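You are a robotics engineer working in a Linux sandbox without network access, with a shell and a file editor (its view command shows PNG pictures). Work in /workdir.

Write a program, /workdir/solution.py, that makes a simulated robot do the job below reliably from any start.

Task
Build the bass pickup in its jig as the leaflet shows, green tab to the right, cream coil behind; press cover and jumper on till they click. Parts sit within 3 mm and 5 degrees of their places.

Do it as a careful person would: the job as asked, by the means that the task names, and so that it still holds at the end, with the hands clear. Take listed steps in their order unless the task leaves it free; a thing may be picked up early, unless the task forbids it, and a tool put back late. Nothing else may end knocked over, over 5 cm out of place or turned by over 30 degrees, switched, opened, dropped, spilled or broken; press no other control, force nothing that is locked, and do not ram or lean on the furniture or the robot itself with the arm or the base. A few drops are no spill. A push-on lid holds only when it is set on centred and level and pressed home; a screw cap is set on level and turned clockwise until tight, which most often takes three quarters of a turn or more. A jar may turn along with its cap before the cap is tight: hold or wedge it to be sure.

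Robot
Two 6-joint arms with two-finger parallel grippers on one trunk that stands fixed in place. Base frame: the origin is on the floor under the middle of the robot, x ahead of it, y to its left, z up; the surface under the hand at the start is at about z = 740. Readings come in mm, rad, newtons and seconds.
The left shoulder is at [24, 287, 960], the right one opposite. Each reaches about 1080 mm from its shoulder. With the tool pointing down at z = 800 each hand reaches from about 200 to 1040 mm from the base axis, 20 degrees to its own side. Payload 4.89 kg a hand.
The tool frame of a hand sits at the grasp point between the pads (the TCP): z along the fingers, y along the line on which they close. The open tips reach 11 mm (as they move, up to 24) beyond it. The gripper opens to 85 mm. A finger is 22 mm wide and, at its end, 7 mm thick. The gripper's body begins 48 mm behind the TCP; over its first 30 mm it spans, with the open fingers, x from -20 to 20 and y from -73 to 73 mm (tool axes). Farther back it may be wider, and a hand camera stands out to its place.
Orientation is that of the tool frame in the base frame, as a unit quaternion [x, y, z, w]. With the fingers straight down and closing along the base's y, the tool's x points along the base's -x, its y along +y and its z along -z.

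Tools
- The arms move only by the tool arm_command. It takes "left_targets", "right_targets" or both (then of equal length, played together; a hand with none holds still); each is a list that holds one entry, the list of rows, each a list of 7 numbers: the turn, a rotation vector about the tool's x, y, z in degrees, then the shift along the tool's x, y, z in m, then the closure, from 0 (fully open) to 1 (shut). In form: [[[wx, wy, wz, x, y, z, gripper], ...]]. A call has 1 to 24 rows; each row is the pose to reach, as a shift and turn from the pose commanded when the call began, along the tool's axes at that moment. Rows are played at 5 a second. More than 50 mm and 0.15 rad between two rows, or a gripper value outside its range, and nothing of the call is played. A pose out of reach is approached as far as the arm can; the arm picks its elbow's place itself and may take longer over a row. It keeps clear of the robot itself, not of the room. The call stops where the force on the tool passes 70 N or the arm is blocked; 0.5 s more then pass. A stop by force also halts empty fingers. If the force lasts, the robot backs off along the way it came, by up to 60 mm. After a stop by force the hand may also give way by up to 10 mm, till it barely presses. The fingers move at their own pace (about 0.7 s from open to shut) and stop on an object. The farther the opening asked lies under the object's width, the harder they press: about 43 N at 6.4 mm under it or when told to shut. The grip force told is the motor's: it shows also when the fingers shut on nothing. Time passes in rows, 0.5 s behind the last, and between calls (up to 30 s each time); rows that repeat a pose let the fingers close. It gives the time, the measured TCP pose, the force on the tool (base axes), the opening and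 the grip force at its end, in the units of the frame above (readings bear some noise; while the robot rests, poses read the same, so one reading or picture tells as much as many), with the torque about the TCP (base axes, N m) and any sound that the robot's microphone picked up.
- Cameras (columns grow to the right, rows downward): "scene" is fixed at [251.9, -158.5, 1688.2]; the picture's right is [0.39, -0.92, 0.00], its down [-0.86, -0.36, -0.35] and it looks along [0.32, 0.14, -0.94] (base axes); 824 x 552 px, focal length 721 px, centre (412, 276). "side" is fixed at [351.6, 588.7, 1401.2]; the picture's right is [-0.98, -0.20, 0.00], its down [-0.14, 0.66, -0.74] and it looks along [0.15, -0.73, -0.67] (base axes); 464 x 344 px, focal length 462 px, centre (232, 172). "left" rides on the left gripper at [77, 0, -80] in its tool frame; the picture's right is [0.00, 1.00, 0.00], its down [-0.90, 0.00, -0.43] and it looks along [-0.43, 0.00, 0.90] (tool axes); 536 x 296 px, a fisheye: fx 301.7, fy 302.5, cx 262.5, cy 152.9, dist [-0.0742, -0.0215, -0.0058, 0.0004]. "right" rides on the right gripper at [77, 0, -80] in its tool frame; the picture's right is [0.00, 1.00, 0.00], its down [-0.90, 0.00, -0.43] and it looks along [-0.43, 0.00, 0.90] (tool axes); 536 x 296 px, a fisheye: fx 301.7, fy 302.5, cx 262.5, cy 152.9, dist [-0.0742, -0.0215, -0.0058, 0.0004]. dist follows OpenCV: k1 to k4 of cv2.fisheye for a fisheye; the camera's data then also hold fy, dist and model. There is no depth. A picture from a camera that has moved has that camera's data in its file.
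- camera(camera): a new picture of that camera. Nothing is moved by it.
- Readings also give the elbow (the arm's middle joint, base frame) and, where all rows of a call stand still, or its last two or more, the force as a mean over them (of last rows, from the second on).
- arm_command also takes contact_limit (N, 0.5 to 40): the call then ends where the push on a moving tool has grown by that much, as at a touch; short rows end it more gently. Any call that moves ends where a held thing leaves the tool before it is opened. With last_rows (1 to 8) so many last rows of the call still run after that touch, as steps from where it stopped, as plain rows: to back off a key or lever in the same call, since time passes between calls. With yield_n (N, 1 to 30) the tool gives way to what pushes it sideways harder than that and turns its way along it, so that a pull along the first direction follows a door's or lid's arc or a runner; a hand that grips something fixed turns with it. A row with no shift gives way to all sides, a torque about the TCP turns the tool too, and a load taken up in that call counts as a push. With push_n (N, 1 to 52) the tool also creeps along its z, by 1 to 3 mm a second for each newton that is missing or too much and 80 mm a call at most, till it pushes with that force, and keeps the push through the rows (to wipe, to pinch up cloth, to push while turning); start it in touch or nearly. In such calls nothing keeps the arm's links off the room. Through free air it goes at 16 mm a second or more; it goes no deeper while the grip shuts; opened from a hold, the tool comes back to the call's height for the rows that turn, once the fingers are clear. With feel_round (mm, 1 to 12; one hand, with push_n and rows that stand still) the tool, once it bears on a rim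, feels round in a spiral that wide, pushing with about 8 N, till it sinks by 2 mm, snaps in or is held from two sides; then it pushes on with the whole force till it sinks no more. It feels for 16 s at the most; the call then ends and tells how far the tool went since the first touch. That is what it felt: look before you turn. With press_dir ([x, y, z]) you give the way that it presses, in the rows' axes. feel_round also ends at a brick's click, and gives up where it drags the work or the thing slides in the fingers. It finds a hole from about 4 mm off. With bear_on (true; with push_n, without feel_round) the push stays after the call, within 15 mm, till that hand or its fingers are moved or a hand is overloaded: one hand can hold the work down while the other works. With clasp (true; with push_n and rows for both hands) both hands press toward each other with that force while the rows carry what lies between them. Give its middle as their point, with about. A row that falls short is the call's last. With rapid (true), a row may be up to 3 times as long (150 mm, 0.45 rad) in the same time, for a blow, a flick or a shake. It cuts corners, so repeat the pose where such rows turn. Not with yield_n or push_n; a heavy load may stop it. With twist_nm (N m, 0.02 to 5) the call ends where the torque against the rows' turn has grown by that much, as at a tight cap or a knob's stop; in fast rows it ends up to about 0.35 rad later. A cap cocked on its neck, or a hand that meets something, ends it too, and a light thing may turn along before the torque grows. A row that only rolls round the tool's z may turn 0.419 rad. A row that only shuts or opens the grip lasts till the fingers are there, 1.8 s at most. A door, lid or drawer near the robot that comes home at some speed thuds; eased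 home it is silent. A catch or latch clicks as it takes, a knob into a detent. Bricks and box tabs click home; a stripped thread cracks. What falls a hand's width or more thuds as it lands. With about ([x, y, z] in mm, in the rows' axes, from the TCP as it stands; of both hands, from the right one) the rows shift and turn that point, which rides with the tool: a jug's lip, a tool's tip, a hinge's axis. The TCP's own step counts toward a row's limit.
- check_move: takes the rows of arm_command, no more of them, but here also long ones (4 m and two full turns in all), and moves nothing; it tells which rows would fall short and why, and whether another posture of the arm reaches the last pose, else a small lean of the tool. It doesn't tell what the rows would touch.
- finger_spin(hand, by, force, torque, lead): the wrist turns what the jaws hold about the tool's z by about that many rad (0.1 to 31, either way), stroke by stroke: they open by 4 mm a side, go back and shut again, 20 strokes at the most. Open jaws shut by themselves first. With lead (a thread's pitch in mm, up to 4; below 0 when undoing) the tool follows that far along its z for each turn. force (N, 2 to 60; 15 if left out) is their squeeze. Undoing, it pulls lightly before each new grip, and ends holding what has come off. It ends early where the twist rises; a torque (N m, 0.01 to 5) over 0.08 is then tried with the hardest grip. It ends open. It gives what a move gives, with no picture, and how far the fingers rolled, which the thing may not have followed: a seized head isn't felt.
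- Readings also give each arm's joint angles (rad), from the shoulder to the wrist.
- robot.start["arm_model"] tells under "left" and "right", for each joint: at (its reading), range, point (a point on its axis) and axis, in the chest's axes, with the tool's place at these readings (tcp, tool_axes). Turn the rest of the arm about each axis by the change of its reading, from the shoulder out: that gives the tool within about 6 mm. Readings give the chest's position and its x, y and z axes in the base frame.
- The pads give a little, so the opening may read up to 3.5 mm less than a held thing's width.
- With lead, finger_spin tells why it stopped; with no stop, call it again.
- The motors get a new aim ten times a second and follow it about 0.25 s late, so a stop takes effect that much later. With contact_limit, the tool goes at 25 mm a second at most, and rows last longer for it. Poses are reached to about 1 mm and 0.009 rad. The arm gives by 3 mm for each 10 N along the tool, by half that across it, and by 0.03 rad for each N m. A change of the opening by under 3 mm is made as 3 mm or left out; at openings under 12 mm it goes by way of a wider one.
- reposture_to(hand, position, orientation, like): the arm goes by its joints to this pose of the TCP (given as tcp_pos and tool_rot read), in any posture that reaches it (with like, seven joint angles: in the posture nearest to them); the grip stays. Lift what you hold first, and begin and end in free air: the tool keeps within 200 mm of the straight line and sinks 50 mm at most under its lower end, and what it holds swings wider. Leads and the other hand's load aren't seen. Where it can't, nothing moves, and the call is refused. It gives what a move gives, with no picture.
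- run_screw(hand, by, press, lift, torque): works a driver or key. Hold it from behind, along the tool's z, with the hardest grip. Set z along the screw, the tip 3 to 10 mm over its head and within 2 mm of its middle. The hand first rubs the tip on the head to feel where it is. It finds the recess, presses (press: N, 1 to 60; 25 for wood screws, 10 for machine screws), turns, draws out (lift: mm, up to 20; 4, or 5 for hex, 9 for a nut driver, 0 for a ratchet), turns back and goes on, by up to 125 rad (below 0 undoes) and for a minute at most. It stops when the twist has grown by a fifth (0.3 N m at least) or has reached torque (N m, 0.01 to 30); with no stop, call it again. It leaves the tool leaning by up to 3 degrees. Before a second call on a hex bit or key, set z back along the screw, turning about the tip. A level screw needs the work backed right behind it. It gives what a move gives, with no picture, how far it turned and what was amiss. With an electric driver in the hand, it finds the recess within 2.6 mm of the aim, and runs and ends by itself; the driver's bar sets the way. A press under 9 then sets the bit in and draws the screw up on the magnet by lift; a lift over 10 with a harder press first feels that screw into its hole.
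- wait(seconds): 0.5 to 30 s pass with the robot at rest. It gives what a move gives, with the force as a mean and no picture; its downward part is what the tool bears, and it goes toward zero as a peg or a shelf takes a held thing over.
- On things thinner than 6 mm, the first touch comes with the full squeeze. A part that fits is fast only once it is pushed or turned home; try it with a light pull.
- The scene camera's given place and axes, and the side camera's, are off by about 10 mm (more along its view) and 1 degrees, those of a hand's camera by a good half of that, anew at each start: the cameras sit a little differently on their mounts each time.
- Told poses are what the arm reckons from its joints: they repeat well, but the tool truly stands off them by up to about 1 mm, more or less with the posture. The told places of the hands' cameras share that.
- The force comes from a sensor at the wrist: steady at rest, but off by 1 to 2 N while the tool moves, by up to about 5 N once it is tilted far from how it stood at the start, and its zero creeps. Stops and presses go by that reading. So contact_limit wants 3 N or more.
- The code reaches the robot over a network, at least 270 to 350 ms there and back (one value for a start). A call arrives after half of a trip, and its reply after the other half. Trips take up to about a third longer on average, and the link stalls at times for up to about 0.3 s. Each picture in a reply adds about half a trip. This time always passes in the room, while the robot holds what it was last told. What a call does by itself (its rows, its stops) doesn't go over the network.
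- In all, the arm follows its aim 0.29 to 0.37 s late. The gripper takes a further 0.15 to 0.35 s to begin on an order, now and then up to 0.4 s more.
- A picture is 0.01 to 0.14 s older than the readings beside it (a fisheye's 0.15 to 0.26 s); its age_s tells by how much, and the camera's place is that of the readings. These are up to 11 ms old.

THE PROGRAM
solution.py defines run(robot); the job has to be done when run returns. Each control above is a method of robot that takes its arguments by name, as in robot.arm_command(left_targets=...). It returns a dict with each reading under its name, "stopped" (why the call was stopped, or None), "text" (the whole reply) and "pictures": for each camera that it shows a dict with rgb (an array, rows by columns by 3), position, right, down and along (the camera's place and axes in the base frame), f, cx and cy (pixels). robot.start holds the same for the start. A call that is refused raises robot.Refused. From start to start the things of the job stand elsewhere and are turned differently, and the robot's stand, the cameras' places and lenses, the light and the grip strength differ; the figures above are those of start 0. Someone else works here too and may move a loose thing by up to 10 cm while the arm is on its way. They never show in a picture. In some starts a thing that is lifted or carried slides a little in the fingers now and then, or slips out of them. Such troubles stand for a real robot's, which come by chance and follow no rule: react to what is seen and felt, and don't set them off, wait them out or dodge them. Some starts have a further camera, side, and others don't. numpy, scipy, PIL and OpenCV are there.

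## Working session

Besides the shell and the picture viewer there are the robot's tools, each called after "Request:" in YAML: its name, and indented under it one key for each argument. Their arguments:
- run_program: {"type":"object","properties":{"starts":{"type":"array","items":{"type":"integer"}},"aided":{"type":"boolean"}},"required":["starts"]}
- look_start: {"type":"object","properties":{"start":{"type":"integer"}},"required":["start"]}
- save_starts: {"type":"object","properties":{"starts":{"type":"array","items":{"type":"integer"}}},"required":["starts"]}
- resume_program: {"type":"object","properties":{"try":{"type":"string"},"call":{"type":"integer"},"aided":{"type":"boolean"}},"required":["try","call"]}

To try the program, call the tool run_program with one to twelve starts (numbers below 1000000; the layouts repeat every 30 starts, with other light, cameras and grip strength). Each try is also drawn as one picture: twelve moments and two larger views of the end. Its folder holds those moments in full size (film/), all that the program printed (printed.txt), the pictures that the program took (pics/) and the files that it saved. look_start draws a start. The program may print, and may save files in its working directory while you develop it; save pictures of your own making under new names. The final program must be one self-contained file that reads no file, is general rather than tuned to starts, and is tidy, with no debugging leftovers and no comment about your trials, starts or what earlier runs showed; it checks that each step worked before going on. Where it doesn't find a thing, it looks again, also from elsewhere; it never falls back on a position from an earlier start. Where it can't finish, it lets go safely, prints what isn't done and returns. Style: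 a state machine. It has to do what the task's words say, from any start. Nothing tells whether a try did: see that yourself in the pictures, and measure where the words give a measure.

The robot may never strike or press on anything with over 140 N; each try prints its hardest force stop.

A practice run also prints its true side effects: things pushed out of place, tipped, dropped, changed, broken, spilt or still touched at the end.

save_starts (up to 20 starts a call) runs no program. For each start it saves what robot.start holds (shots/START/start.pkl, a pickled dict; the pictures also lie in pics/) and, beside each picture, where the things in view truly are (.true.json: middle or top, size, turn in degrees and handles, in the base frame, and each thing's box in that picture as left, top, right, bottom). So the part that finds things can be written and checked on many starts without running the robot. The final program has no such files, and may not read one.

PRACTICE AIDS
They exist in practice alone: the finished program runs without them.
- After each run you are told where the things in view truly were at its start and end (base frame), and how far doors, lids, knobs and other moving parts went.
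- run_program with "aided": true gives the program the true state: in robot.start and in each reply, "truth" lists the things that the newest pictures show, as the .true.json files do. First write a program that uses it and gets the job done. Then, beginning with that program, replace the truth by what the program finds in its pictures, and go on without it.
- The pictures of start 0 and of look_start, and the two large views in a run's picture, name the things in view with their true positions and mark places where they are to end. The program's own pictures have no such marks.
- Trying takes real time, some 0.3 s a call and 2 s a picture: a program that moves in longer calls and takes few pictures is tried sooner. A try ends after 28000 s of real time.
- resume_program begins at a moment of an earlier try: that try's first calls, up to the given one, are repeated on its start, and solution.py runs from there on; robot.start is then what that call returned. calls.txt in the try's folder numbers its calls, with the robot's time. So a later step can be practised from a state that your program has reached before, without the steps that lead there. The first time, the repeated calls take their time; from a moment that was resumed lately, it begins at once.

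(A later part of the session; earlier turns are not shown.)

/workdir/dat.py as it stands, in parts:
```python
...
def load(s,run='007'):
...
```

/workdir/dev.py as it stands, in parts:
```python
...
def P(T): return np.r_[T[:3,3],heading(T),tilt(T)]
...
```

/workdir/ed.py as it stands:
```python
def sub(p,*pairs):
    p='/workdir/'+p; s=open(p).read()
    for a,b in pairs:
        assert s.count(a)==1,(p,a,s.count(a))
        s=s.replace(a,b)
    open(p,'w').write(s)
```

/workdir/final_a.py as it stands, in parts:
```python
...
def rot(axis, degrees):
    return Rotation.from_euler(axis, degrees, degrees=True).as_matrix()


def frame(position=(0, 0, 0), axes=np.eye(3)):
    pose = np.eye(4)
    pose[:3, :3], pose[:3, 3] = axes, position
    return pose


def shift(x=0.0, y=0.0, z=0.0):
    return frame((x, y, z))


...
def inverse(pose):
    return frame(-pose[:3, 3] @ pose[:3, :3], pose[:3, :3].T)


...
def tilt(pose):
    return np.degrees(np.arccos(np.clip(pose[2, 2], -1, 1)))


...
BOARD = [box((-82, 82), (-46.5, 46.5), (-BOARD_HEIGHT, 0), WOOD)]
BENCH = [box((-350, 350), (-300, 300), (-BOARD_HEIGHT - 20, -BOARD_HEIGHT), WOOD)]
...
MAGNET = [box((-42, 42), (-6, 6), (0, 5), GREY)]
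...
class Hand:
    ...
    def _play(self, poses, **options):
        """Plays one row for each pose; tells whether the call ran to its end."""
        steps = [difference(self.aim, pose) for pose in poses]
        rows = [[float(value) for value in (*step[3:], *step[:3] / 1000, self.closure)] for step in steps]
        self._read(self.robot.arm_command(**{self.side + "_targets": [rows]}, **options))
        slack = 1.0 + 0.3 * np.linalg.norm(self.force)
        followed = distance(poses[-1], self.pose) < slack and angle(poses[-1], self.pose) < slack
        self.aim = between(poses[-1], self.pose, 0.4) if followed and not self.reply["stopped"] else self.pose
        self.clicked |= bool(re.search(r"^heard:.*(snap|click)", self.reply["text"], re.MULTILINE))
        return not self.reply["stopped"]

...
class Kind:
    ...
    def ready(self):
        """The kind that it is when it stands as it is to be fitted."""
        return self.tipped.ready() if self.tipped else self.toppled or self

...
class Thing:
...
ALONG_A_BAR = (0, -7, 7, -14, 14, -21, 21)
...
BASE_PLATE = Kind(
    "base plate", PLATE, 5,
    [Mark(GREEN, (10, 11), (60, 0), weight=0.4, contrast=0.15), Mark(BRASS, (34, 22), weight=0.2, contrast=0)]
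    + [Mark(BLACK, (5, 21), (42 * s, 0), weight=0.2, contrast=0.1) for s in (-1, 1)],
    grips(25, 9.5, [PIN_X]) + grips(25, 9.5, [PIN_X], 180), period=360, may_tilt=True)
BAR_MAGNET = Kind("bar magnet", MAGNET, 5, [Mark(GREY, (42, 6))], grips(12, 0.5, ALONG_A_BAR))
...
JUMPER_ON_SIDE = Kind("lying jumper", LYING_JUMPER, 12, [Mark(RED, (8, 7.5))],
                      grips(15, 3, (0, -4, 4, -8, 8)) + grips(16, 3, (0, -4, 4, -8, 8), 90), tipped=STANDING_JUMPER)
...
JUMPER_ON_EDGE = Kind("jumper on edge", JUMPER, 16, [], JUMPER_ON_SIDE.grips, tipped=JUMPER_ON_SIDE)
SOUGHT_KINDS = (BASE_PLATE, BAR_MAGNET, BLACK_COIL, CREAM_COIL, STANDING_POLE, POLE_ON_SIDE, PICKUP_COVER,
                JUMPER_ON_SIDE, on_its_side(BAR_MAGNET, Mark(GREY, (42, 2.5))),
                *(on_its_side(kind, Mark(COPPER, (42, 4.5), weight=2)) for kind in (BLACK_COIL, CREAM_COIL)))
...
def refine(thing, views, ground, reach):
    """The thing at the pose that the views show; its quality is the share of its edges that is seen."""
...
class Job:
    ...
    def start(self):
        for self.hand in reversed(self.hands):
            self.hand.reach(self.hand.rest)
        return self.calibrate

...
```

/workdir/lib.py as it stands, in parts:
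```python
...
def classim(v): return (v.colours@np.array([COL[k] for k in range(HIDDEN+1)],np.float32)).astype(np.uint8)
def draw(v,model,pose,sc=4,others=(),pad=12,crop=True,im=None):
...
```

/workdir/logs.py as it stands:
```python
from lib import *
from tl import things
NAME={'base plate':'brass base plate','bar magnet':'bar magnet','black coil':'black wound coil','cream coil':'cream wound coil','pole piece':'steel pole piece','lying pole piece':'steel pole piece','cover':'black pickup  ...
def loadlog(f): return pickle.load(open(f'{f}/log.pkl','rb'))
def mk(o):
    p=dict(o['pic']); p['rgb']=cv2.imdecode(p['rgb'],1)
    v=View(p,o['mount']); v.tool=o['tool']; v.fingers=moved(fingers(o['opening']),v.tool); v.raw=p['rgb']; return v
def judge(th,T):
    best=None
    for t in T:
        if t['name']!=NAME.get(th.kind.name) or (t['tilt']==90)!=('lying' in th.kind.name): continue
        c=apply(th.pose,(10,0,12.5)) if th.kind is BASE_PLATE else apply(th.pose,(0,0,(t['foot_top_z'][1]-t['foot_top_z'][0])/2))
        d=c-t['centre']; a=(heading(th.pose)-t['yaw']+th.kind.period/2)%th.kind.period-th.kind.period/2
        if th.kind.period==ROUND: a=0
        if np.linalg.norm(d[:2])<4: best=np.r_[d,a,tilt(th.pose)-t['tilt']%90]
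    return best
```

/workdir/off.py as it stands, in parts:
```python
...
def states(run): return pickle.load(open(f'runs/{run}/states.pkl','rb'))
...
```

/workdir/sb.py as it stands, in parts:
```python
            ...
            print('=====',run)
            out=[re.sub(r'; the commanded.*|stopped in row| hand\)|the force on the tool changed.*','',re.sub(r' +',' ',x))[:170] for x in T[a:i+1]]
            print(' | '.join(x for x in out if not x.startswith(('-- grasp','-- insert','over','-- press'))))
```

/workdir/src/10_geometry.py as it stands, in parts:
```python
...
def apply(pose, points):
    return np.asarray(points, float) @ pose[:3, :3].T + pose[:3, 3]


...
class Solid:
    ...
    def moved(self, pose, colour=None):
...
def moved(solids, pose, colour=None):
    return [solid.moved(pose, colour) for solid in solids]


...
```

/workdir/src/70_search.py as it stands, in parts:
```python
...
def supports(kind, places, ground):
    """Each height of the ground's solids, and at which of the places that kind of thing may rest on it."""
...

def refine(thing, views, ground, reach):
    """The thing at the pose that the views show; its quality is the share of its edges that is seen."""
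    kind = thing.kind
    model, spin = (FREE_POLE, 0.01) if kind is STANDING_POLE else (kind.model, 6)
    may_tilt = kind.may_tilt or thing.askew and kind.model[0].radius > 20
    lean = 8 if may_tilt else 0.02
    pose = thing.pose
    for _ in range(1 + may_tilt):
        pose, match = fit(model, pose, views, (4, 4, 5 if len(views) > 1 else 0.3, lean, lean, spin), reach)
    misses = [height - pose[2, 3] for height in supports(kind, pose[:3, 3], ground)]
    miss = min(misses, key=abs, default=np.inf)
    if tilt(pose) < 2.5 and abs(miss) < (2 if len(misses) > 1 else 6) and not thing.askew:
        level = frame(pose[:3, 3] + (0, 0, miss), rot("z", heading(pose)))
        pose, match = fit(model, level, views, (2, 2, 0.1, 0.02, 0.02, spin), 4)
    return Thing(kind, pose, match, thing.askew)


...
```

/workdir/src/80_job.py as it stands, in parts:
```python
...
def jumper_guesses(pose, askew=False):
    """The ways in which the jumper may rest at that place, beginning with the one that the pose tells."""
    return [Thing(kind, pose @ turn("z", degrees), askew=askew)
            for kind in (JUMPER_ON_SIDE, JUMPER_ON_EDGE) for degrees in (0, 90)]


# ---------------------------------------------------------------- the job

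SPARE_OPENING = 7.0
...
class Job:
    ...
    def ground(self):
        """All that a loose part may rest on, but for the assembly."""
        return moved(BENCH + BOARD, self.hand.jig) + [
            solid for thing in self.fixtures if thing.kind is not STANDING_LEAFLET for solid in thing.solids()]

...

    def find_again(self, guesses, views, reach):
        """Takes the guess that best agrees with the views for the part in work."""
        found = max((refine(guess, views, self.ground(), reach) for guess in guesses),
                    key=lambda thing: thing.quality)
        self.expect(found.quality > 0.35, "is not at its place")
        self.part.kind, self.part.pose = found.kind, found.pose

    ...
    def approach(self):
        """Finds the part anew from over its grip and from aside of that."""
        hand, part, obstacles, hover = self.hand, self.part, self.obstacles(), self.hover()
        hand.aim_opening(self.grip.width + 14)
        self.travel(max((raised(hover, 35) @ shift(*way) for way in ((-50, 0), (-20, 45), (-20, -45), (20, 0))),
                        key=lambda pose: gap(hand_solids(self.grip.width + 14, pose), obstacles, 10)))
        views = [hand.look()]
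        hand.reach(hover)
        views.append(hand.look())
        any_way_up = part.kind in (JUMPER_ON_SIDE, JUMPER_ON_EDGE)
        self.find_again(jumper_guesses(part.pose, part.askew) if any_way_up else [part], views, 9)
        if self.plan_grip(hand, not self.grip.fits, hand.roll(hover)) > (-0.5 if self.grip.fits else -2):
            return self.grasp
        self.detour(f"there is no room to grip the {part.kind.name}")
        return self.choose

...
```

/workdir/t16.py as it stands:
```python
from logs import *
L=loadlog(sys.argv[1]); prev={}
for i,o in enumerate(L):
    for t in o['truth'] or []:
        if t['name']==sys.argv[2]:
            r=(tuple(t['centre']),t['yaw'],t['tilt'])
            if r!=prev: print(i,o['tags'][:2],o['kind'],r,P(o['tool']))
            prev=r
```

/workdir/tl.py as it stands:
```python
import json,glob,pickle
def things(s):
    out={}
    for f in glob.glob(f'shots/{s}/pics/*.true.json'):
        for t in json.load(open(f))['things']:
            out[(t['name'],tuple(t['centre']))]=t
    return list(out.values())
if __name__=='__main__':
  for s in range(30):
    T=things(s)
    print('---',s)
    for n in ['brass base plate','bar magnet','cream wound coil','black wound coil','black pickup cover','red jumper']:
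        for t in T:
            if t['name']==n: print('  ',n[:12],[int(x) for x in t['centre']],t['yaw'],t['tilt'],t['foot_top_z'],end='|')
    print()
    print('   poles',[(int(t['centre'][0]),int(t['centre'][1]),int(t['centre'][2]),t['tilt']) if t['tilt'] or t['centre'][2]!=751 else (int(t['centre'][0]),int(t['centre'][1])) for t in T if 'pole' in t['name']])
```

```bash
cd /workdir && sed -n '/-- approach base plate/,$p' runs/036_start1008/dev.txt | grep -v "^  play\|^   look\|^-- choose" | cut -c1-210 | sed 's/; the commanded.*//' | head -120; python t16.py runs/036_start1008 "bar magnet"
```

```text
-- approach base plate left call 62 t 0
refine base plate [-0.1   0.26 -0.13  0.    0.01 -0.07] 0.92
-- grasp base plate left call 66 t 0
grip 25.30
-- line_up base plate left call 69 t 151
_hold [ 0.28 -0.16  0.07 -0.07  0.18 -0.19] 0.76
_hold [ 0.07 -0.04  0.07 -0.09  0.13  0.01] 0.82
stack [ 0.22  0.27  0.01 -0.    0.   -0.02] 0.80
-- insert base plate left call 74 t 0
down 0.60 [-0.44 -0.17 -0.61  0.07  0.27 -0.04] [-2.5 -0.1  4.4] None
-- press base plate left call 79 t 170
touch  -0.12 [ 0.2  0.1 -0.1] False
-- approach bar magnet left call 83 t 180
refine bar magnet [-2.37 -0.08  3.19  0.   -0.   -0.1 ] 0.61
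-- grasp bar magnet left call 88 t 0
grip 0.00
Setback: the bar magnet is not between the fingers
-- recover bar magnet left call 92 t 200
-- survey bar magnet left call 93 t 201
found cover 0.69, lying 0.63, cream 0.53, black 0.49, bar m 0.34, pole  0.77, pole  0.73, pole  0.73, pole  0.67, pole  0.64, pole  0.63, pole  0.62, pole  0.61
found 
-- approach bar magnet left call 119 t 266
refine bar magnet [-2.1   0.25  2.9  -0.   -0.   -0.89] 0.64
-- grasp bar magnet left call 123 t 0
grip 0.00
Setback: the bar magnet is not between the fingers
-- recover bar magnet left call 127 t 284
-- survey bar magnet left call 128 t 285
found cover 0.65, lying 0.59, cream 0.54, black 0.50, bar m 0.17, pole  0.77, pole  0.75, pole  0.69, pole  0.66, pole  0.66, pole  0.57, pole  0.56, pole  0.52
found 
-- approach bar magnet left call 154 t 351
refine bar magnet [ 0.91 -0.57 -3.87  0.   -0.   -0.29] 0.39
-- grasp bar magnet left call 158 t 0
grip 11.50
-- line_up bar magnet left call 161 t 366
_hold [-2.61  0.13 -0.   -0.   -0.    0.04] 0.20
Setback: the bar magnet has slid in the fingers
-- recover bar magnet left call 163 t 0
-- approach bar magnet right call 169 t 387
refine bar magnet [-1.96  0.58  0.42  0.01  0.01  0.31] 0.60
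-- grasp bar magnet right call 173 t 0
grip 11.50
-- line_up bar magnet right call 176 t 402
_hold [ 0.46  0.3  -0.01 -0.02  0.    0.36] 0.18
Setback: the bar magnet has slid in the fingers
-- recover bar magnet right call 179 t 0
-- approach bar magnet right call 185 t 426
refine bar magnet [ 0.78  0.27 -2.44 -0.   -0.    0.44] 0.61
-- grasp bar magnet right call 189 t 0
grip 11.50
-- line_up bar magnet right call 192 t 438
_hold [-0.51 -0.04 -0.01 -0.    0.01  0.18] 0.18
Setback: the bar magnet has slid in the fingers
-- recover bar magnet right call 194 t 0
-- approach bar magnet right call 199 t 453
refine bar magnet [ 1.57  0.11 -3.47 -0.   -0.    0.39] 0.61
-- grasp bar magnet right call 203 t 0
Setback: the fingers met something on their way to the bar magnet
-- recover bar magnet right call 205 t 464
-- survey bar magnet right call 206 t 465
found bar m 0.70, cover 0.67, cream 0.51, lying 0.49, black 0.46, pole  0.78, pole  0.71, pole  0.71, pole  0.65, pole  0.64, pole  0.60, pole  0.59, pole  0.54
-- approach bar magnet right call 232 t 525
refine bar magnet [-0.17 -0.09  0.35 -0.   -0.    0.07] 0.94
-- grasp bar magnet right call 236 t 0
grip 0.00
Setback: the bar magnet is not between the fingers
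-- recover bar magnet right call 240 t 542
-- survey bar magnet right call 241 t 544
found bar m 0.71, cover 0.70, lying 0.63, cream 0.52, black 0.46, pole  0.76, pole  0.70, pole  0.68, pole  0.62, pole  0.62, pole  0.60, pole  0.60, pole  0.55
-- approach bar magnet right call 267 t 606
refine bar magnet [ 0.16 -0.    0.39 -0.   -0.   -0.2 ] 0.93
-- grasp bar magnet right call 271 t 0
grip 11.50
-- line_up bar magnet right call 274 t 622
Setback: the right hand did not get where it was sent (stopped in row 7 (right hand): the held thing left the tool
-- recover bar magnet right call 275 t 624
-- survey bar magnet right call 276 t 625
found bar m 0.68, cover 0.65, lying 0.57, black 0.51, cream 0.51, pole  0.77, pole  0.71, pole  0.68, pole  0.67, pole  0.66, pole  0.59, pole  0.59, pole  0.55
-- approach bar magnet right call 302 t 687
refine bar magnet [ 1.02 -0.19 -2.7  -0.   -0.   -0.03] 0.95
-- grasp bar magnet right call 306 t 0
Setback: the fingers met something on their way to the bar magnet
-- recover bar magnet right call 308 t 700
-- give_up bar magnet right call 309 t 702
Not done: bar magnet, black coil, cream coil, pole piece, pole piece, pole piece, pole piece, pole piece, pole piece, pole piece, pole piece, cover, jumper
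0 ['calibrate', 'g'] None ((537.0, 300.0, 753.0), -91.0, 0) [553.53  30.25 972.13 179.93 179.87]
46 ['survey', 'g'] bar magnet ((548.0, 300.0, 753.0), -91.0, 0) [684.44 214.41 923.82 179.67 175.16]
60 ['line_up', 'g'] bar magnet ((635.0, 135.0, 789.0), -90.0, 0) [635.41 130.24 807.9   89.99 179.91]
61 ['approach', 'g'] bar magnet ((536.0, -25.0, 742.0), -90.0, 0) [534.87  -0.6  846.63 -89.84 179.9 ]
63 ['line_up', 'g'] bar magnet ((634.0, 82.0, 784.0), 90.0, 0) [633.54 110.32 806.86  90.25 179.83]
64 ['approach', 'g'] bar magnet ((520.0, -1.0, 742.0), -90.0, 0) [519.39  21.52 847.88 -89.78 179.95]
66 ['line_up', 'g'] bar magnet ((634.0, 138.0, 788.0), -90.0, 1) [634.24 110.61 810.76 -89.8  179.55]
67 ['approach', 'g'] bar magnet ((520.0, -2.0, 742.0), -90.0, 0) [519.39  21.28 847.88 -89.82 179.72]
83 ['survey', 'g'] bar magnet ((531.0, -100.0, 742.0), -90.0, 0) [ 734.44    6.64  923.73 -179.93  174.84]
97 ['survey', 'g'] bar magnet ((516.0, -77.0, 742.0), -88.0, 180) [ 683.94   65.37  924.39 -179.93  174.8 ]
```

```bash
cd /workdir && cat > solution.py <<'EOF'
import re
def run(robot):
    print([l for l in robot.start['text'].split('\n') if not re.match(r'(left|right)_(tool|mom|joint|elb|mean)|chest',l)])
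EOF
sed -n '58,80p' runs/035_start1008/calls.txt | tr '\n' ';' | sed 's/arm_command/a/g; s/camera/CAM/g'; python - <<'EOF'
import glob,json
for f in sorted(glob.glob('/workdir/runs/035_start1008/pics/*.json')):
    n=int(f.split('/')[-1][:3])
    if 75<n<170:
        d=json.load(open(f)); print(f.split('/')[-1],[round(x,1) for x in d['position']])
EOF
```

```text
58 112.9 s CAM;59 115.3 s a;60 115.7 s CAM;61 118.1 s a;62 118.4 s CAM;63 142.9 s a;64 143.2 s CAM;65 145.0 s a;66 145.3 s CAM;67 147.6 s a;68 150.2 s a;69 152.5 s a;70 158.3 s a;71 160.3 s a;72 161.7 s a;73 163.6 s a;74 165.1 s a;75 170.9 s a;76 173.7 s a;77 175.1 s a;78 180.9 s a;79 182.5 s a;80 182.8 s CAM;076_left.json [435.4, 184.2, 1010.1]
078_left.json [435.6, 335.0, 1010.4]
081_left.json [592.7, 288.0, 932.7]
083_left.json [590.8, 337.2, 897.1]
101_left.json [538.2, 320.0, 927.5]
103_left.json [537.9, 370.0, 892.9]
109_left.json [635.4, 179.2, 887.6]
111_left.json [636.1, 181.1, 872.9]
133_left.json [520.4, 56.7, 928.5]
135_left.json [520.6, 106.3, 893.9]
141_left.json [634.5, 187.5, 887.9]
143_left.json [636.0, 186.6, 873.6]
158_right.json [590.9, -116.6, 925.4]
160_right.json [572.7, -162.5, 892.2]
166_right.json [622.9, 33.8, 907.3]
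168_right.json [623.5, 34.7, 893.2]
```

Request:
resume_program:
  try: "035_start1008"
  call: 107
  aided: true

```text
start 1008: the program ran to its end; ended at 235 s after 0 calls; force stops 1, the hardest at 157 N; side effects: none; picture: runs/037_start1008/film.png
truly, at the start (base frame, mm): brass base plate middle [591.0, 311.0, 763.0], turned 92.0 degrees; bar magnet middle [537.0, 300.0, 753.0], turned -91.0 degrees; cream wound coil middle [687.0, -90.0, 746.0], turned -86.0 degrees; black wound coil middle [601.0, -92.0, 746.0], turned -112.0 degrees; steel pole piece middle [549.0, 2.0, 751.0], turned 173.0 degrees; steel pole piece middle [451.0, 26.0, 751.0], turned 37.0 degrees; steel pole piece middle [426.0, 348.0, 751.0], turned -158.0 degrees; steel pole piece middle [619.0, -24.0, 751.0], turned -170.0 degrees; steel pole piece middle [562.0, 44.0, 751.0], turned 148.0 degrees; steel pole piece middle [514.0, 110.0, 751.0], turned 31.0 degrees; steel pole piece middle [425.0, 201.0, 751.0], turned 100.0 degrees; steel pole piece middle [514.0, 185.0, 751.0], turned -177.0 degrees; black pickup cover middle [690.0, 306.0, 750.0], turned -91.0 degrees; red jumper middle [558.0, 150.0, 746.0], turned -155.0 degrees; white polish bottle middle [499.0, 473.0, 788.0], turned -90.0 degrees; brass slide middle [437.0, 467.0, 769.0], turned -90.0 degrees
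truly, at the end (base frame, mm): brass base plate middle [635.0, 100.0, 766.0], turned -90.0 degrees; bar magnet middle [521.0, 27.0, 742.0], turned -90.0 degrees; cream wound coil middle [687.0, -90.0, 746.0], turned -86.0 degrees; black wound coil middle [601.0, -92.0, 746.0], turned -112.0 degrees; steel pole piece middle [549.0, 2.0, 751.0], turned 173.0 degrees; steel pole piece middle [451.0, 26.0, 751.0], turned 37.0 degrees; steel pole piece middle [426.0, 348.0, 751.0], turned -158.0 degrees; steel pole piece middle [619.0, -24.0, 751.0], turned -170.0 degrees; steel pole piece middle [562.0, 44.0, 751.0], turned 148.0 degrees; steel pole piece middle [514.0, 110.0, 751.0], turned 31.0 degrees; steel pole piece middle [425.0, 201.0, 751.0], turned 100.0 degrees; steel pole piece middle [514.0, 185.0, 751.0], turned -177.0 degrees; black pickup cover middle [690.0, 306.0, 750.0], turned -91.0 degrees; red jumper middle [558.0, 150.0, 746.0], turned -155.0 degrees; tuner plate middle [561.0, -238.0, 746.0], turned -94.0 degrees; brass bush middle [461.0, -470.0, 757.0], turned -90.0 degrees
['clock: 234.4', 'left_tcp_pos: [520.3, -20.3, 848.3]', 'left_ft_force: [0.1, 0.6, -0.8]', 'left_gripper_width: 25.6', 'left_grip_force: 0.0', 'right_tcp_pos: [379.7, -500.3, 1019.0]', 'right_ft_force: [-0.5, -0.1, 1.0]', 'right_gripper_width: 84.8', 'right_grip_force: 0.1', "left joints allow a turn about the tool's z of: [1.92, -4.014]", 'stops so far: 1, the hardest at 157 N']
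```

Request:
resume_program:
  try: "035_start1008"
  call: 92
  aided: true

```text
start 1008: the program ran to its end; ended at 202 s after 0 calls; force stops 1, the hardest at 157 N; side effects: none; picture: runs/038_start1008/film.png
truly, at the start (base frame, mm): brass base plate middle [591.0, 311.0, 763.0], turned 92.0 degrees; bar magnet middle [537.0, 300.0, 753.0], turned -91.0 degrees; cream wound coil middle [687.0, -90.0, 746.0], turned -86.0 degrees; black wound coil middle [601.0, -92.0, 746.0], turned -112.0 degrees; steel pole piece middle [549.0, 2.0, 751.0], turned 173.0 degrees; steel pole piece middle [451.0, 26.0, 751.0], turned 37.0 degrees; steel pole piece middle [426.0, 348.0, 751.0], turned -158.0 degrees; steel pole piece middle [619.0, -24.0, 751.0], turned -170.0 degrees; steel pole piece middle [562.0, 44.0, 751.0], turned 148.0 degrees; steel pole piece middle [514.0, 110.0, 751.0], turned 31.0 degrees; steel pole piece middle [425.0, 201.0, 751.0], turned 100.0 degrees; steel pole piece middle [514.0, 185.0, 751.0], turned -177.0 degrees; black pickup cover middle [690.0, 306.0, 750.0], turned -91.0 degrees; red jumper middle [558.0, 150.0, 746.0], turned -155.0 degrees; white polish bottle middle [499.0, 473.0, 788.0], turned -90.0 degrees; brass slide middle [437.0, 467.0, 769.0], turned -90.0 degrees
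truly, at the end (base frame, mm): brass base plate middle [635.0, 100.0, 766.0], turned -90.0 degrees; bar magnet middle [636.0, 108.0, 762.0], turned -90.0 degrees; cream wound coil middle [687.0, -90.0, 746.0], turned -86.0 degrees; black wound coil middle [601.0, -92.0, 746.0], turned -112.0 degrees; steel pole piece middle [549.0, 2.0, 751.0], turned 173.0 degrees; steel pole piece middle [451.0, 26.0, 751.0], turned 37.0 degrees; steel pole piece middle [426.0, 348.0, 751.0], turned -158.0 degrees; steel pole piece middle [619.0, -24.0, 751.0], turned -170.0 degrees; steel pole piece middle [562.0, 44.0, 751.0], turned 148.0 degrees; steel pole piece middle [514.0, 110.0, 751.0], turned 31.0 degrees; steel pole piece middle [425.0, 201.0, 751.0], turned 100.0 degrees; steel pole piece middle [514.0, 185.0, 751.0], turned -177.0 degrees; black pickup cover middle [690.0, 306.0, 750.0], turned -91.0 degrees; red jumper middle [558.0, 150.0, 746.0], turned -155.0 degrees; pickup leaflet middle [840.0, 113.0, 873.0], turned -88.0 degrees; brass bush middle [461.0, -470.0, 757.0], turned -90.0 degrees
['clock: 201.7', 'left_tcp_pos: [636.8, 103.4, 790.9]', 'left_ft_force: [-0.7, 0.4, -0.3]', 'left_gripper_width: 0.0', 'left_grip_force: 23.5', 'right_tcp_pos: [379.8, -500.3, 1018.9]', 'right_ft_force: [-0.4, -0.3, 0.7]', 'right_gripper_width: 84.8', 'right_grip_force: 0.1', "left joints allow a turn about the tool's z of: [1.745, -4.189]", 'stops so far: 1, the hardest at 157 N', 'stopped in row 4 (left hand): the force on the tool passed its limit at 157 N (the readings are from after the stop); the commanded pose is now the measured one']
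```

Request:
resume_program:
  try: "035_start1008"
  call: 91
  aided: true

```text
start 1008: the program ran to its end; ended at 200 s after 0 calls; force stops 0; side effects: bp magnet is still touched; picture: runs/039_start1008/film.png
truly, at the start (base frame, mm): brass base plate middle [591.0, 311.0, 763.0], turned 92.0 degrees; bar magnet middle [537.0, 300.0, 753.0], turned -91.0 degrees; cream wound coil middle [687.0, -90.0, 746.0], turned -86.0 degrees; black wound coil middle [601.0, -92.0, 746.0], turned -112.0 degrees; steel pole piece middle [549.0, 2.0, 751.0], turned 173.0 degrees; steel pole piece middle [451.0, 26.0, 751.0], turned 37.0 degrees; steel pole piece middle [426.0, 348.0, 751.0], turned -158.0 degrees; steel pole piece middle [619.0, -24.0, 751.0], turned -170.0 degrees; steel pole piece middle [562.0, 44.0, 751.0], turned 148.0 degrees; steel pole piece middle [514.0, 110.0, 751.0], turned 31.0 degrees; steel pole piece middle [425.0, 201.0, 751.0], turned 100.0 degrees; steel pole piece middle [514.0, 185.0, 751.0], turned -177.0 degrees; black pickup cover middle [690.0, 306.0, 750.0], turned -91.0 degrees; red jumper middle [558.0, 150.0, 746.0], turned -155.0 degrees; white polish bottle middle [499.0, 473.0, 788.0], turned -90.0 degrees; brass slide middle [437.0, 467.0, 769.0], turned -90.0 degrees
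truly, at the end (base frame, mm): brass base plate middle [635.0, 100.0, 766.0], turned -90.0 degrees; bar magnet middle [635.0, 109.0, 764.0], turned -89.0 degrees; cream wound coil middle [687.0, -90.0, 746.0], turned -86.0 degrees; black wound coil middle [601.0, -92.0, 746.0], turned -112.0 degrees; steel pole piece middle [549.0, 2.0, 751.0], turned 173.0 degrees; steel pole piece middle [451.0, 26.0, 751.0], turned 37.0 degrees; steel pole piece middle [426.0, 348.0, 751.0], turned -158.0 degrees; steel pole piece middle [619.0, -24.0, 751.0], turned -170.0 degrees; steel pole piece middle [562.0, 44.0, 751.0], turned 148.0 degrees; steel pole piece middle [514.0, 110.0, 751.0], turned 31.0 degrees; steel pole piece middle [425.0, 201.0, 751.0], turned 100.0 degrees; steel pole piece middle [514.0, 185.0, 751.0], turned -177.0 degrees; black pickup cover middle [690.0, 306.0, 750.0], turned -91.0 degrees; red jumper middle [558.0, 150.0, 746.0], turned -155.0 degrees; pickup leaflet middle [840.0, 113.0, 873.0], turned -88.0 degrees; brass bush middle [461.0, -470.0, 757.0], turned -90.0 degrees
['clock: 200.1', 'left_tcp_pos: [635.2, 104.2, 789.4]', 'left_ft_force: [-0.7, 0.8, 1.6]', 'left_gripper_width: 11.5', 'left_grip_force: 28.9', 'right_tcp_pos: [379.7, -500.2, 1019.0]', 'right_ft_force: [-0.6, -0.4, 0.7]', 'right_gripper_width: 84.8', 'right_grip_force: 0.1', "left joints allow a turn about the tool's z of: [1.745, -4.189]"]
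```

```bash
cd /workdir && cat > t41.py <<'EOF'
from logs import *
L=loadlog('runs/'+sys.argv[1]); ims=[]
for k in sys.argv[2:]:
    o=L[int(k)]; v=mk(o)
    t=[t for t in o['truth'] if t['name']=='bar magnet'][0]
    pose=frame(np.array(t['centre'])-(0,0,2.5),rot('z',t['yaw']))
    print(k,o['tags'][:2],t['centre'],t['foot_top_z'],P(o['pose']) if o['pose'] is not None else '')
    a=draw(v,MAGNET,pose,sc=2,pad=25); b=draw(v,MAGNET,pose,sc=2,pad=25,im=cv2.resize(classim(v),None,fx=2,fy=2))
    ims+=[a,b]
H=max(i.shape[0] for i in ims)
im=np.hstack([np.pad(i,((0,H-i.shape[0]),(0,4),(0,0))) for i in ims]); cv2.imwrite('v/a.png',im[...,::-1]); print(im.shape)
EOF
grep -A3 -- "-- approach bar magnet" runs/036_start1008/dev.txt | grep look | tr -d '\n'; grep -A5 -- "-- approach bar magnet" runs/036_start1008/dev.txt | grep look | tr -d '\n'; echo; python t41.py 036_start1008 30 31 58 59
```

```text
   look 30   look 44   look 58   look 61   look 64   look 67   look 81   look 95   look 109   look 30   look 31   look 44   look 45   look 58   look 59   look 61   look 62   look 64   look 65   look 67   look 68   look 81   look 82   look 95   look 96   look 109   look 110
30 ['approach', 'g'] [537.0, 300.0, 753.0] [751.0, 756.0] [537.47 299.49 751.56 -91.01   0.  ]
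31 ['approach', 'g'] [537.0, 300.0, 753.0] [751.0, 756.0] [537.47 299.49 751.56 -91.01   0.  ]
58 ['approach', 'g'] [548.0, 300.0, 753.0] [751.0, 756.0] [548.27 275.   751.6  -90.85   0.  ]
59 ['approach', 'g'] [548.0, 300.0, 753.0] [751.0, 756.0] [548.27 275.   751.6  -90.85   0.  ]
(410, 1224, 3)
```

View /workdir/v/a.png

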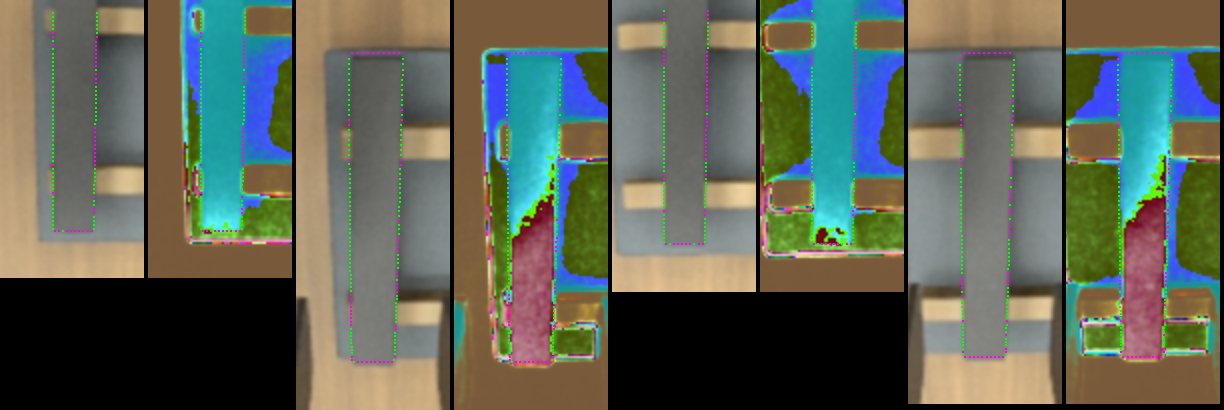

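```bash
cd /workdir && sed -n '/^class Solid/,/^def rectangle/p' src/10_geometry.py; sed -n '/^def gap/,/^$/p' src/10_geometry.py; cat > t42.py <<'EOF'
# offline check of approach refinement: python t42.py <name filter> runs...
from logs import *
import os
K={k.name:k for k in [*globals().values(),*SOUGHT_KINDS] if isinstance(k,Kind)}
def cases():
    out=[]
    for run in sorted(glob.glob('runs/0*')):
        if int(run[5:8]) not in (18,19,29,33,36) or not os.path.exists(run+'/states.pkl'): continue
        S=[s for s in pickle.load(open(run+'/states.pkl','rb')) if s['fixtures']]
        if not S: continue
        fx=S[0]['fixtures']; L=loadlog(run)
        for i in range(len(L)-1):
            a,b=L[i],L[i+1]
            if a['tags'][0]==b['tags'][0]=='approach' and a['kind']==b['kind'] and np.allclose(a['pose'],b['pose']) and 'jumper' not in a['kind']:
                out.append((run[5:],i,a,b,fx))
    return out
if not os.path.exists('appr.pkl'): pickle.dump(cases(),open('appr.pkl','wb'))
C=pickle.load(open('appr.pkl','rb')); R=[]
for run,i,a,b,fx in C:
    if sys.argv[1] not in a['kind'] or a['kind'] not in NAME: continue
    jig=a['jig']; ground=moved(BENCH+BOARD,jig)+[s for n,p,q in fx if n!='leaflet' for s in moved(K[n].model,p)]
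    views=[mk(a),mk(b)]; part=Thing(K[a['kind']],a['pose'])
    G=guesses(part) if 'guesses' in globals() else [part]
    r=max((refine(g,views,ground,9) for g in G),key=lambda t:t.quality)
    ts=[t for t in b['truth'] if t['name']==NAME[a['kind']]]
    if not ts: continue
    t=min(ts,key=lambda t:np.linalg.norm(t['centre']-r.pose[:3,3]))
    c=apply(r.pose,(10,0,12.5)) if r.kind is BASE_PLATE else apply(r.pose,(0,0,{'bar magnet':2.5,'black coil':6,'cream coil':6,'pole piece':11,'cover':10,'lying pole piece':4.5}[a['kind']]))
    d=(c-t['centre'])@r.pose[:3,:3]; R.append(d)
    if np.abs(d[:2]).max()>2.2 or abs(d[2])>1.7: print(run,i,a['kind'],d,round(r.quality,2),t['centre'],t['tilt'])
R=np.array(R); R=R[np.abs(R).max(1)<40]; print(len(R),'median',np.median(R,0),'90%',np.percentile(np.abs(R),90,axis=0))
EOF
time python t42.py magnet
```

```text
class Solid:
    """A convex solid of one colour between two rings of corners."""

    def __init__(self, lower, upper, colour):
        lower, upper = np.array(lower, float), np.array(upper, float)
        self.rings, self.colour = (lower, upper), colour
        corners = np.vstack([lower, upper])
        self.planes = np.unique(np.round(ConvexHull(corners).equations, 4), axis=0)
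        self.middle = corners.mean(0)
        self.radius = np.linalg.norm(corners - self.middle, axis=1).max()
        starts = np.vstack([lower, upper, lower])
        ends = np.vstack([np.roll(lower, 1, 0), np.roll(upper, 1, 0), upper])
        points, tangents = [], []
        for a, b in zip(starts, ends):
            length = np.linalg.norm(b - a)
            if length > 0.4:
                count = max(1, round(length / 1.2))
                points.append(a + np.outer((np.arange(count) + 0.5) / count, b - a))
                tangents.append(np.tile((b - a) / length, (count, 1)))
        self.points, self.tangents = np.vstack(points), np.vstack(tangents)

    def moved(self, pose, colour=None):
        other = copy.copy(self)
        normals = self.planes[:, :3] @ pose[:3, :3].T
        other.planes = np.c_[normals, self.planes[:, 3] - normals @ pose[:3, 3]]
        other.rings = tuple(apply(pose, ring) for ring in self.rings)
        other.middle, other.points = apply(pose, self.middle), apply(pose, self.points)
        other.tangents = self.tangents @ pose[:3, :3].T
        other.colour = colour or self.colour
        return other

    def clearance(self, points):
        """How far points lie outside the solid, at least; below zero inside it."""
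        return (points @ self.planes[:, :3].T + self.planes[:, 3]).max(-1)


def prism(outline, low, high, colour):
    outline = np.array(outline, float)
    return Solid(*(np.c_[outline, np.full(len(outline), z)] for z in (low, high)), colour)


def rectangle(xs, ys):
def gap(solids, others, enough):
    """The least distance between two sets of solids, up to enough; below zero where they overlap."""
    least = enough
    for a, b in itertools.product(solids, others):
        if max(a.clearance(b.middle) - b.radius, b.clearance(a.middle) - a.radius) < least:
            least = min(least, a.clearance(b.points[::2]).min(), b.clearance(a.points[::2]).min())
    return least

018_start13 30 bar magnet [-375.37  152.      2.68] 0.37 [541.0, 246.0, 753.0] 0
018_start13 44 bar magnet [ 227.76 -151.81   -1.23] 0.59 [541.0, 246.0, 753.0] 0
018_start14 30 bar magnet [ -71.97 -149.83  -10.8 ] 0.05 [489.0, 196.0, 753.0] 0
018_start14 44 bar magnet [-203.44  146.04  -10.7 ] 0.23 [489.0, 196.0, 753.0] 0
018_start15 30 bar magnet [-5.15 -0.21 -2.6 ] 0.71 [481.0, 196.0, 753.0] 0
018_start18 44 bar magnet [-2.13  0.37  2.98] 0.56 [537.0, 300.0, 753.0] 0
018_start18 72 bar magnet [-162.35  246.9   -15.7 ] 0.35 [635.0, 111.0, 759.0] 0
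018_start18 86 bar magnet [-104.03 -244.32   -8.1 ] 0.55 [635.0, 111.0, 759.0] 0
018_start18 112 bar magnet [-193.24  246.83   -3.85] 0.48 [635.0, 111.0, 759.0] 0
018_start18 126 bar magnet [  38.87 -245.77   -4.94] 0.38 [635.0, 111.0, 759.0] 0
018_start18 152 bar magnet [-147.   246.1  -15.7] 0.46 [635.0, 111.0, 759.0] 0
018_start9 30 bar magnet [-246.58  150.08  -10.6 ] 0.33 [488.0, 150.0, 753.0] 0
018_start9 44 bar magnet [-0.83 -0.02  2.7 ] 0.5 [488.0, 150.0, 753.0] 0
033_start165 30 bar magnet [-5.09 -0.29 -6.5 ] 0.6 [481.0, 196.0, 753.0] 0
033_start165 33 bar magnet [3.67 0.36 0.65] 0.8 [486.0, -15.0, 742.0] 0
036_start1008 30 bar magnet [-1.87  0.4   4.25] 0.61 [537.0, 300.0, 753.0] 0
036_start1008 44 bar magnet [-1.73  0.78  3.93] 0.64 [537.0, 300.0, 753.0] 0
036_start1008 58 bar magnet [25.89  0.2  -2.77] 0.39 [548.0, 300.0, 753.0] 0
036_start1008 61 bar magnet [-27.42   0.89   1.38] 0.6 [536.0, -25.0, 742.0] 0
036_start1008 64 bar magnet [-27.78   0.75  -1.08] 0.61 [520.0, -1.0, 742.0] 0
036_start1008 67 bar magnet [-26.     0.55  -2.1 ] 0.61 [520.0, -2.0, 742.0] 0
036_start1008 109 bar magnet [ 2.07 -0.13 -1.77] 0.95 [516.0, -77.0, 742.0] 180
60 median [0.33 0.12 0.48] 90% [3.81 0.75 2.61]
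real	0m16.779s
user	0m14.625s
sys	0m1.877s
```

```bash
cd /workdir && python - <<'EOF'
from ed import sub
sub('src/70_search.py',
('''def refine(thing, views, ground, reach):''','''def beds(outline, ground):
    """The heights at which a level thing with that outline may lie: on the highest solid that is under it."""
    tops = np.array([solid.rings[1][:, 2].mean() for solid in ground])
    gaps = np.array([(outline[:, :2] @ walls[:, :2].T + walls[:, 3]).max(1).min()
                     for walls in (solid.planes[np.abs(solid.planes[:, 2]) < 0.5] for solid in ground)])
    return np.unique(tops[(gaps < 2) & (tops >= tops[gaps < -3].max(initial=-np.inf))].round(1))


def refine(thing, views, ground, reach):'''),
('''    misses = [height - pose[2, 3] for height in supports(kind, pose[:3, 3], ground)]
    miss = min(misses, key=abs, default=np.inf)
    if tilt(pose) < 2.5 and abs(miss) < (2 if len(misses) > 1 else 6) and not thing.askew:
''','''    misses = beds(apply(pose, kind.model[0].points), ground) - pose[2, 3]
    miss = min(misses, key=abs, default=np.inf)
    if tilt(pose) < 2.5 and abs(miss) < (2 if len(misses) > 1 else 7) and not thing.askew:
'''))
sub('src/80_job.py',
('''# ---------------------------------------------------------------- the job
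''','''def guesses(part):
    """The ways in which a part may rest that a first sighting can't tell apart."""
    if part.kind in (JUMPER_ON_SIDE, JUMPER_ON_EDGE):
        return jumper_guesses(part.pose, part.askew)
    offsets = ALONG_A_BAR if part.kind.ready() is BAR_MAGNET else [0]
    return [Thing(part.kind, part.pose @ shift(offset), askew=part.askew) for offset in offsets]


# ---------------------------------------------------------------- the job
'''),
('''        any_way_up = part.kind in (JUMPER_ON_SIDE, JUMPER_ON_EDGE)
        self.find_again(jumper_guesses(part.pose, part.askew) if any_way_up else [part], views, 9)
''','''        self.find_again(guesses(part), views, 9)
'''),
('''    def find_again(self, guesses, views, reach):
        """Takes the guess that best agrees with the views for the part in work."""
        found = max((refine(guess, views, self.ground(), reach) for guess in guesses),
''','''    def find_again(self, choices, views, reach):
        """Takes the choice that best agrees with the views for the part in work."""
        found = max((refine(choice, views, self.ground(), reach) for choice in choices),
'''))
EOF
time python t42.py magnet
```

```text
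018_start13 30 bar magnet [-395.92  152.41    2.88] 0.41 [541.0, 246.0, 753.0] 0
018_start13 44 bar magnet [ 234.79 -152.03   -0.98] 0.6 [541.0, 246.0, 753.0] 0
018_start14 30 bar magnet [ -47.83 -153.46  -10.8 ] 0.05 [489.0, 196.0, 753.0] 0
018_start14 44 bar magnet [-227.9   149.07  -10.7 ] 0.24 [489.0, 196.0, 753.0] 0
018_start18 72 bar magnet [-183.72  246.17  -15.7 ] 0.4 [635.0, 111.0, 759.0] 0
018_start18 86 bar magnet [-123.3  -245.03   -6.92] 0.58 [635.0, 111.0, 759.0] 0
018_start18 112 bar magnet [-214.44  246.85   -3.97] 0.56 [635.0, 111.0, 759.0] 0
018_start18 126 bar magnet [  23.87 -245.64   -4.3 ] 0.4 [635.0, 111.0, 759.0] 0
018_start18 152 bar magnet [-168.12  246.1   -15.7 ] 0.49 [635.0, 111.0, 759.0] 0
018_start9 30 bar magnet [-267.43  149.74  -10.6 ] 0.39 [488.0, 150.0, 753.0] 0
018_start9 44 bar magnet [ 6.86 -0.04 -6.88] 0.5 [488.0, 150.0, 753.0] 0
029_start77 30 bar magnet [ 6.3  -0.7  -7.06] 0.61 [492.0, 200.0, 753.0] 0
036_start1008 58 bar magnet [3.59 0.35 0.99] 0.57 [548.0, 300.0, 753.0] 0
036_start1008 64 bar magnet [-6.78  0.86  1.37] 0.78 [520.0, -1.0, 742.0] 0
60 median [0.36 0.16 0.5 ] 90% [1.43 0.74 1.38]
real	0m29.087s
user	0m28.827s
sys	0m0.352s
```

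```bash
cd /workdir && cat > t43.py <<'EOF'
from logs import *
K={k.name:k for k in [*globals().values(),*SOUGHT_KINDS] if isinstance(k,Kind)}
C=pickle.load(open('appr.pkl','rb')); seen=set()
for run,i,a,b,fx in C:
    if run not in seen:
        seen.add(run); t=[(P(inverse(a['jig'])@p)[[0,1,3]].round(0).tolist(),round(float(q),2)) for n,p,q in fx if n=='tray']; print(run[4:].replace('start',''),t,end='; ')
print()
for run,i,a,b,fx in C:
    if (run,i) in (('018_start9',44),('029_start77',30),('036_start1008',58)):
        jig=a['jig']; ground=moved(BENCH+BOARD,jig)+[s for n,p,q in fx if n!='leaflet' for s in moved(K[n].model,p)]
        views=[mk(a),mk(b)]; part=Thing(K[a['kind']],a['pose']); print(run,P(a['pose']),[t['centre'] for t in b['truth'] if t['name']=='bar magnet'])
        for g in guesses(part):
            r=refine(g,views,ground,9); print('  ',P(r.pose),round(r.quality,2),beds(apply(r.pose,MAGNET[0].points),ground))
EOF
python t43.py
```

```text
10 [([-186.0, -53.0, -0.0], 1.03)]; 13 [([-186.0, -53.0, 0.0], 1.15)]; 14 [([-186.0, -54.0, -0.0], 0.48)]; 15 [([-186.0, -52.0, 0.0], 0.48)]; 18 [([-186.0, -52.0, -0.0], 0.46)]; 20 [([-187.0, -54.0, -0.0], 1.14)]; 21 [([-186.0, -54.0, 0.0], 0.5)]; 22 [([-186.0, -54.0, 0.0], 0.51)]; 4 [([-186.0, -54.0, 0.0], 1.06)]; 5 [([-186.0, -54.0, 0.0], 1.1)]; 7 [([-186.0, -54.0, -0.0], 0.49)]; 9 [([-186.0, -56.0, -0.0], 0.46)]; 30 [([-186.0, -54.0, -0.0], 1.06)]; 31 [([-186.0, -52.0, -0.0], 1.1)]; 32 [([-186.0, -52.0, -0.0], 0.73)]; 33 [([-186.0, -54.0, -0.0], 0.56)]; 36 [([-186.0, -54.0, -0.0], 0.49)]; 42 [([-186.0, -54.0, 0.0], 0.5)]; 53 [([-186.0, -54.0, 0.0], 0.51)]; 55 [([-186.0, -54.0, 0.0], 1.07)]; 57 [([-186.0, -54.0, -0.0], 0.47)]; 58 [([-186.0, -52.0, 0.0], 1.11)]; 59 [([-186.0, -54.0, -0.0], 0.77)]; 63 [([-186.0,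 -54.0, -0.0], 0.47)]; 70 [([-186.0, -52.0, -0.0], 1.04)]; 71 [([-186.0, -53.0, -0.0], 1.1)]; 73 [([-185.0, -53.0, 0.0], 1.08)]; 76 [([-186.0, -54.0, -0.0], 0.49)]; 77 [([-186.0, -53.0, -0.0], 1.05)]; 79 [([-185.0, -54.0, -0.0], 1.08)]; 80 [([-186.0, -54.0, 0.0], 1.12)]; 84 [([-186.0, -54.0, 0.0], 0.49)]; 85 [([-186.0, -53.0, 0.0], 1.14)]; 86 [([-186.0, -54.0, 0.0], 1.07)]; 87 [([-186.0, -53.0, -0.0], 0.46)]; 162 [([-186.0, -54.0, 0.0], 0.49)]; 164 [([-186.0, -54.0, -0.0], 0.5)]; 165 [([-186.0, -52.0, -0.0], 0.5)]; 90 [([-186.0, -54.0, 0.0], 1.13)]; 91 [([-186.0, -52.0, -0.0], 1.18)]; 92 [([-186.0, -53.0, 0.0], 0.76)]; 94 [([-186.0, -53.0, -0.0], 1.19)]; 95 [([-186.0, -52.0, -0.0], 1.08)]; 96 [([-186.0, -54.0, -0.0], 0.5)]; 97 [([-186.0, -54.0, 0.0], 0.49)]; 98 [([-186.0, -52.0, -0.0], 1.14)]; 99 [([-186.0, -54.0, 0.0], 0.49)]; 1008 [([-186.0, -52.0, -0.0], 0.44)]; 
018_start9 [488.02 149.76 750.74 -94.05   0.  ] [[488.0, 150.0, 753.0]]
   [487.99 150.53 750.8  -93.7    0.  ] 0.48 [750.8]
   [488.4  156.88 750.8  -93.76   0.  ] 0.41 [750.8]
   [487.53 143.16 743.62 -93.62   0.  ] 0.5 [750.8]
   [489.11 167.13 750.79 -93.97   0.  ] 0.37 [750.8]
   [487.05 135.84 750.8  -93.79   0.  ] 0.39 [750.8]
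   [489.34 170.59 750.79 -94.02   0.  ] 0.34 [750.8]
   [486.43 126.63 750.8  -93.76   0.  ] 0.34 [750.8]
029_start77 [492.27 200.3  751.09 -87.62   0.  ] [[492.0, 200.0, 753.0]]
   [491.73 199.73 750.97 -87.42   0.  ] 0.58 [751.]
   [491.31 208.86 750.98 -87.34   0.  ] 0.47 [751.]
   [491.58 193.67 743.44 -87.41   0.  ] 0.61 [751.]
   [491.11 213.43 750.98 -87.4    0.  ] 0.46 [751.]
   [492.33 186.31 750.98 -87.36   0.  ] 0.43 [751.]
   [490.73 221.05 750.98 -87.53   0.  ] 0.39 [751.]
   [492.63 179.79 750.98 -87.34   0.  ] 0.4 [751.]
036_start1008 [548.27 275.   751.6  -90.85   0.  ] [[548.0, 300.0, 753.0]]
   [547.77 274.26 751.49 -91.2    0.  ] 0.36 [751.5]
   [547.96 282.16 751.5  -91.35   0.  ] 0.45 [751.5]
   [547.64 267.85 751.5  -91.18   0.  ] 0.35 [751.5]
   [548.11 288.87 751.49 -91.35   0.  ] 0.49 [751.5]
   [547.45 258.64 751.5  -91.13   0.  ] 0.31 [751.5]
   [548.27 296.4  751.49 -91.27   0.  ] 0.57 [751.5]
   [547.37 252.21 751.5  -90.93   0.  ] 0.27 [751.5]
```

```bash
cd /workdir && sed -i 's/(2 if len(misses) > 1 else 7)/(2 if len(misses) > 1 else 9)/' src/70_search.py && (python t42.py magnet | grep -v "^018_start1[348]" > v/m.txt & python t42.py coil > v/c.txt; wait); cat v/m.txt v/c.txt; (python t42.py pole > v/p.txt & (python t42.py cover; python t42.py plate) > v/c.txt; wait); cat v/p.txt v/c.txt; cat t12.py
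```

```text
018_start9 30 bar magnet [-267.43  149.74  -10.6 ] 0.39 [488.0, 150.0, 753.0] 0
036_start1008 58 bar magnet [3.59 0.35 0.99] 0.57 [548.0, 300.0, 753.0] 0
036_start1008 64 bar magnet [-6.78  0.86  1.37] 0.78 [520.0, -1.0, 742.0] 0
60 median [0.34 0.16 0.5 ] 90% [1.33 0.74 1.36]
018_start21 34 black coil [ 37.01 -61.45   0.23] 0.41 [489.0, -237.0, 746.0] 0
019_start53 34 black coil [83.18 24.28 -0.75] 0.4 [584.0, -302.0, 746.0] 0
029_start73 38 cream coil [ 49.31 -60.85   0.42] 0.43 [642.0, -101.0, 746.0] 0
93 median [ 0.41 -0.2   0.2 ] 90% [0.98 0.83 0.49]
019_start57 80 lying pole piece [-212.32  250.02   -8.91] 0.04 [575.0, 38.0, 768.0] 0
019_start57 115 lying pole piece [-6.89 -0.41  8.56] 0.28 [352.0, -103.0, 751.0] 0
019_start57 129 lying pole piece [-217.36  255.12  -23.6 ] 0.04 [575.0, 39.0, 768.0] 0
019_start57 171 lying pole piece [-210.16  245.36   -8.84] 0.01 [575.0, 39.0, 768.0] 0
019_start57 199 lying pole piece [-7.17 -0.74  9.35] 0.27 [352.0, -103.0, 751.0] 0
019_start57 213 lying pole piece [-213.56  256.22  -23.6 ] 0.03 [575.0, 39.0, 768.0] 0
382 median [ 0.29 -0.14 -0.01] 90% [0.95 0.89 0.61]
018_start20 84 cover [-0.52 -0.23 -5.78] 0.45 [486.0, -2.0, 756.0] 7
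018_start20 87 cover [-1.36  0.38 -5.85] 0.43 [485.0, -1.0, 756.0] 7
018_start20 90 cover [-1.22  0.03 -5.83] 0.45 [485.0, -1.0, 756.0] 7
018_start20 93 cover [-1.17  0.13 -5.9 ] 0.43 [485.0, -1.0, 756.0] 7
018_start20 96 cover [-1.1  -0.34 -5.85] 0.45 [485.0, -1.0, 756.0] 7
018_start20 99 cover [-1.36  0.03 -5.84] 0.44 [485.0, -3.0, 756.0] 7
018_start20 102 cover [-1.24 -0.05 -5.9 ] 0.42 [485.0, -1.0, 756.0] 7
018_start20 105 cover [-0.92  0.1  -5.89] 0.44 [485.0, -1.0, 756.0] 7
019_start33 74 cover [ 0.16 -7.12  9.53] 0.07 [805.0, 177.0, 750.0] 0
53 median [ 0.06  0.11 -0.06] 90% [1.16 0.56 5.85]
019_start55 26 base plate [ 0.2  -0.35  1.8 ] 0.93 [494.0, 148.0, 760.0] 8
49 median [ 0.23 -0.09  0.71] 90% [0.81 0.8  1.22]
from logs import *
from multiprocessing import Pool
def one(f):
    s=int(f.split('start')[1])
    try: L=loadlog(f)
    except Exception: return ''
    S=[o for o in L if 'survey' in o['tags'] or 'scan' in o['tags']][:12]
    if len(S)<12: return ''
    V=[mk(o) for o in S]; J=S[-1]['jig']; F=find_fixtures(V,J)
    hidden=[x for t in F if t.kind is STANDING_LEAFLET for x in t.solids()]+moved(JIG,J)
    G=moved(BENCH+BOARD,J)+[x for t in F if t.kind is not STANDING_LEAFLET for x in t.solids()]
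    R=find_parts(BenchMap(V,J,hidden),[x.kind for x in leaflet_steps()]+[STANDING_POLE,BAR_MAGNET,BLACK_COIL,CREAM_COIL,PICKUP_COVER,BASE_PLATE,STANDING_JUMPER],G,lambda t:0); T=things(s%30)
    o=[]; lo={}
    for t in R:
        e=judge(t,T)
        if e is None: o.append(f'{t.kind.name[:9]}{chr(124)*bool(t.kind.toppled)} {t.quality:.2f}{(inverse(J)@t.pose)[:3,3].round().astype(int)}')
        else: lo[t.kind.name]=min(lo.get(t.kind.name,9),t.quality)
    k=min(lo,key=lo.get)
    return f"{f[5:]} fx{len(F)} n={sum(judge(t,T) is not None for t in R)} low {k[:9]} {lo[k]:.2f} | "+', '.join(o)
if __name__=='__main__':
    cv2.setNumThreads(1)
    with Pool(2) as p:
        for r in p.imap(one,sys.argv[1:]):
            if r: print(' '.join(r.split()),flush=True)
```

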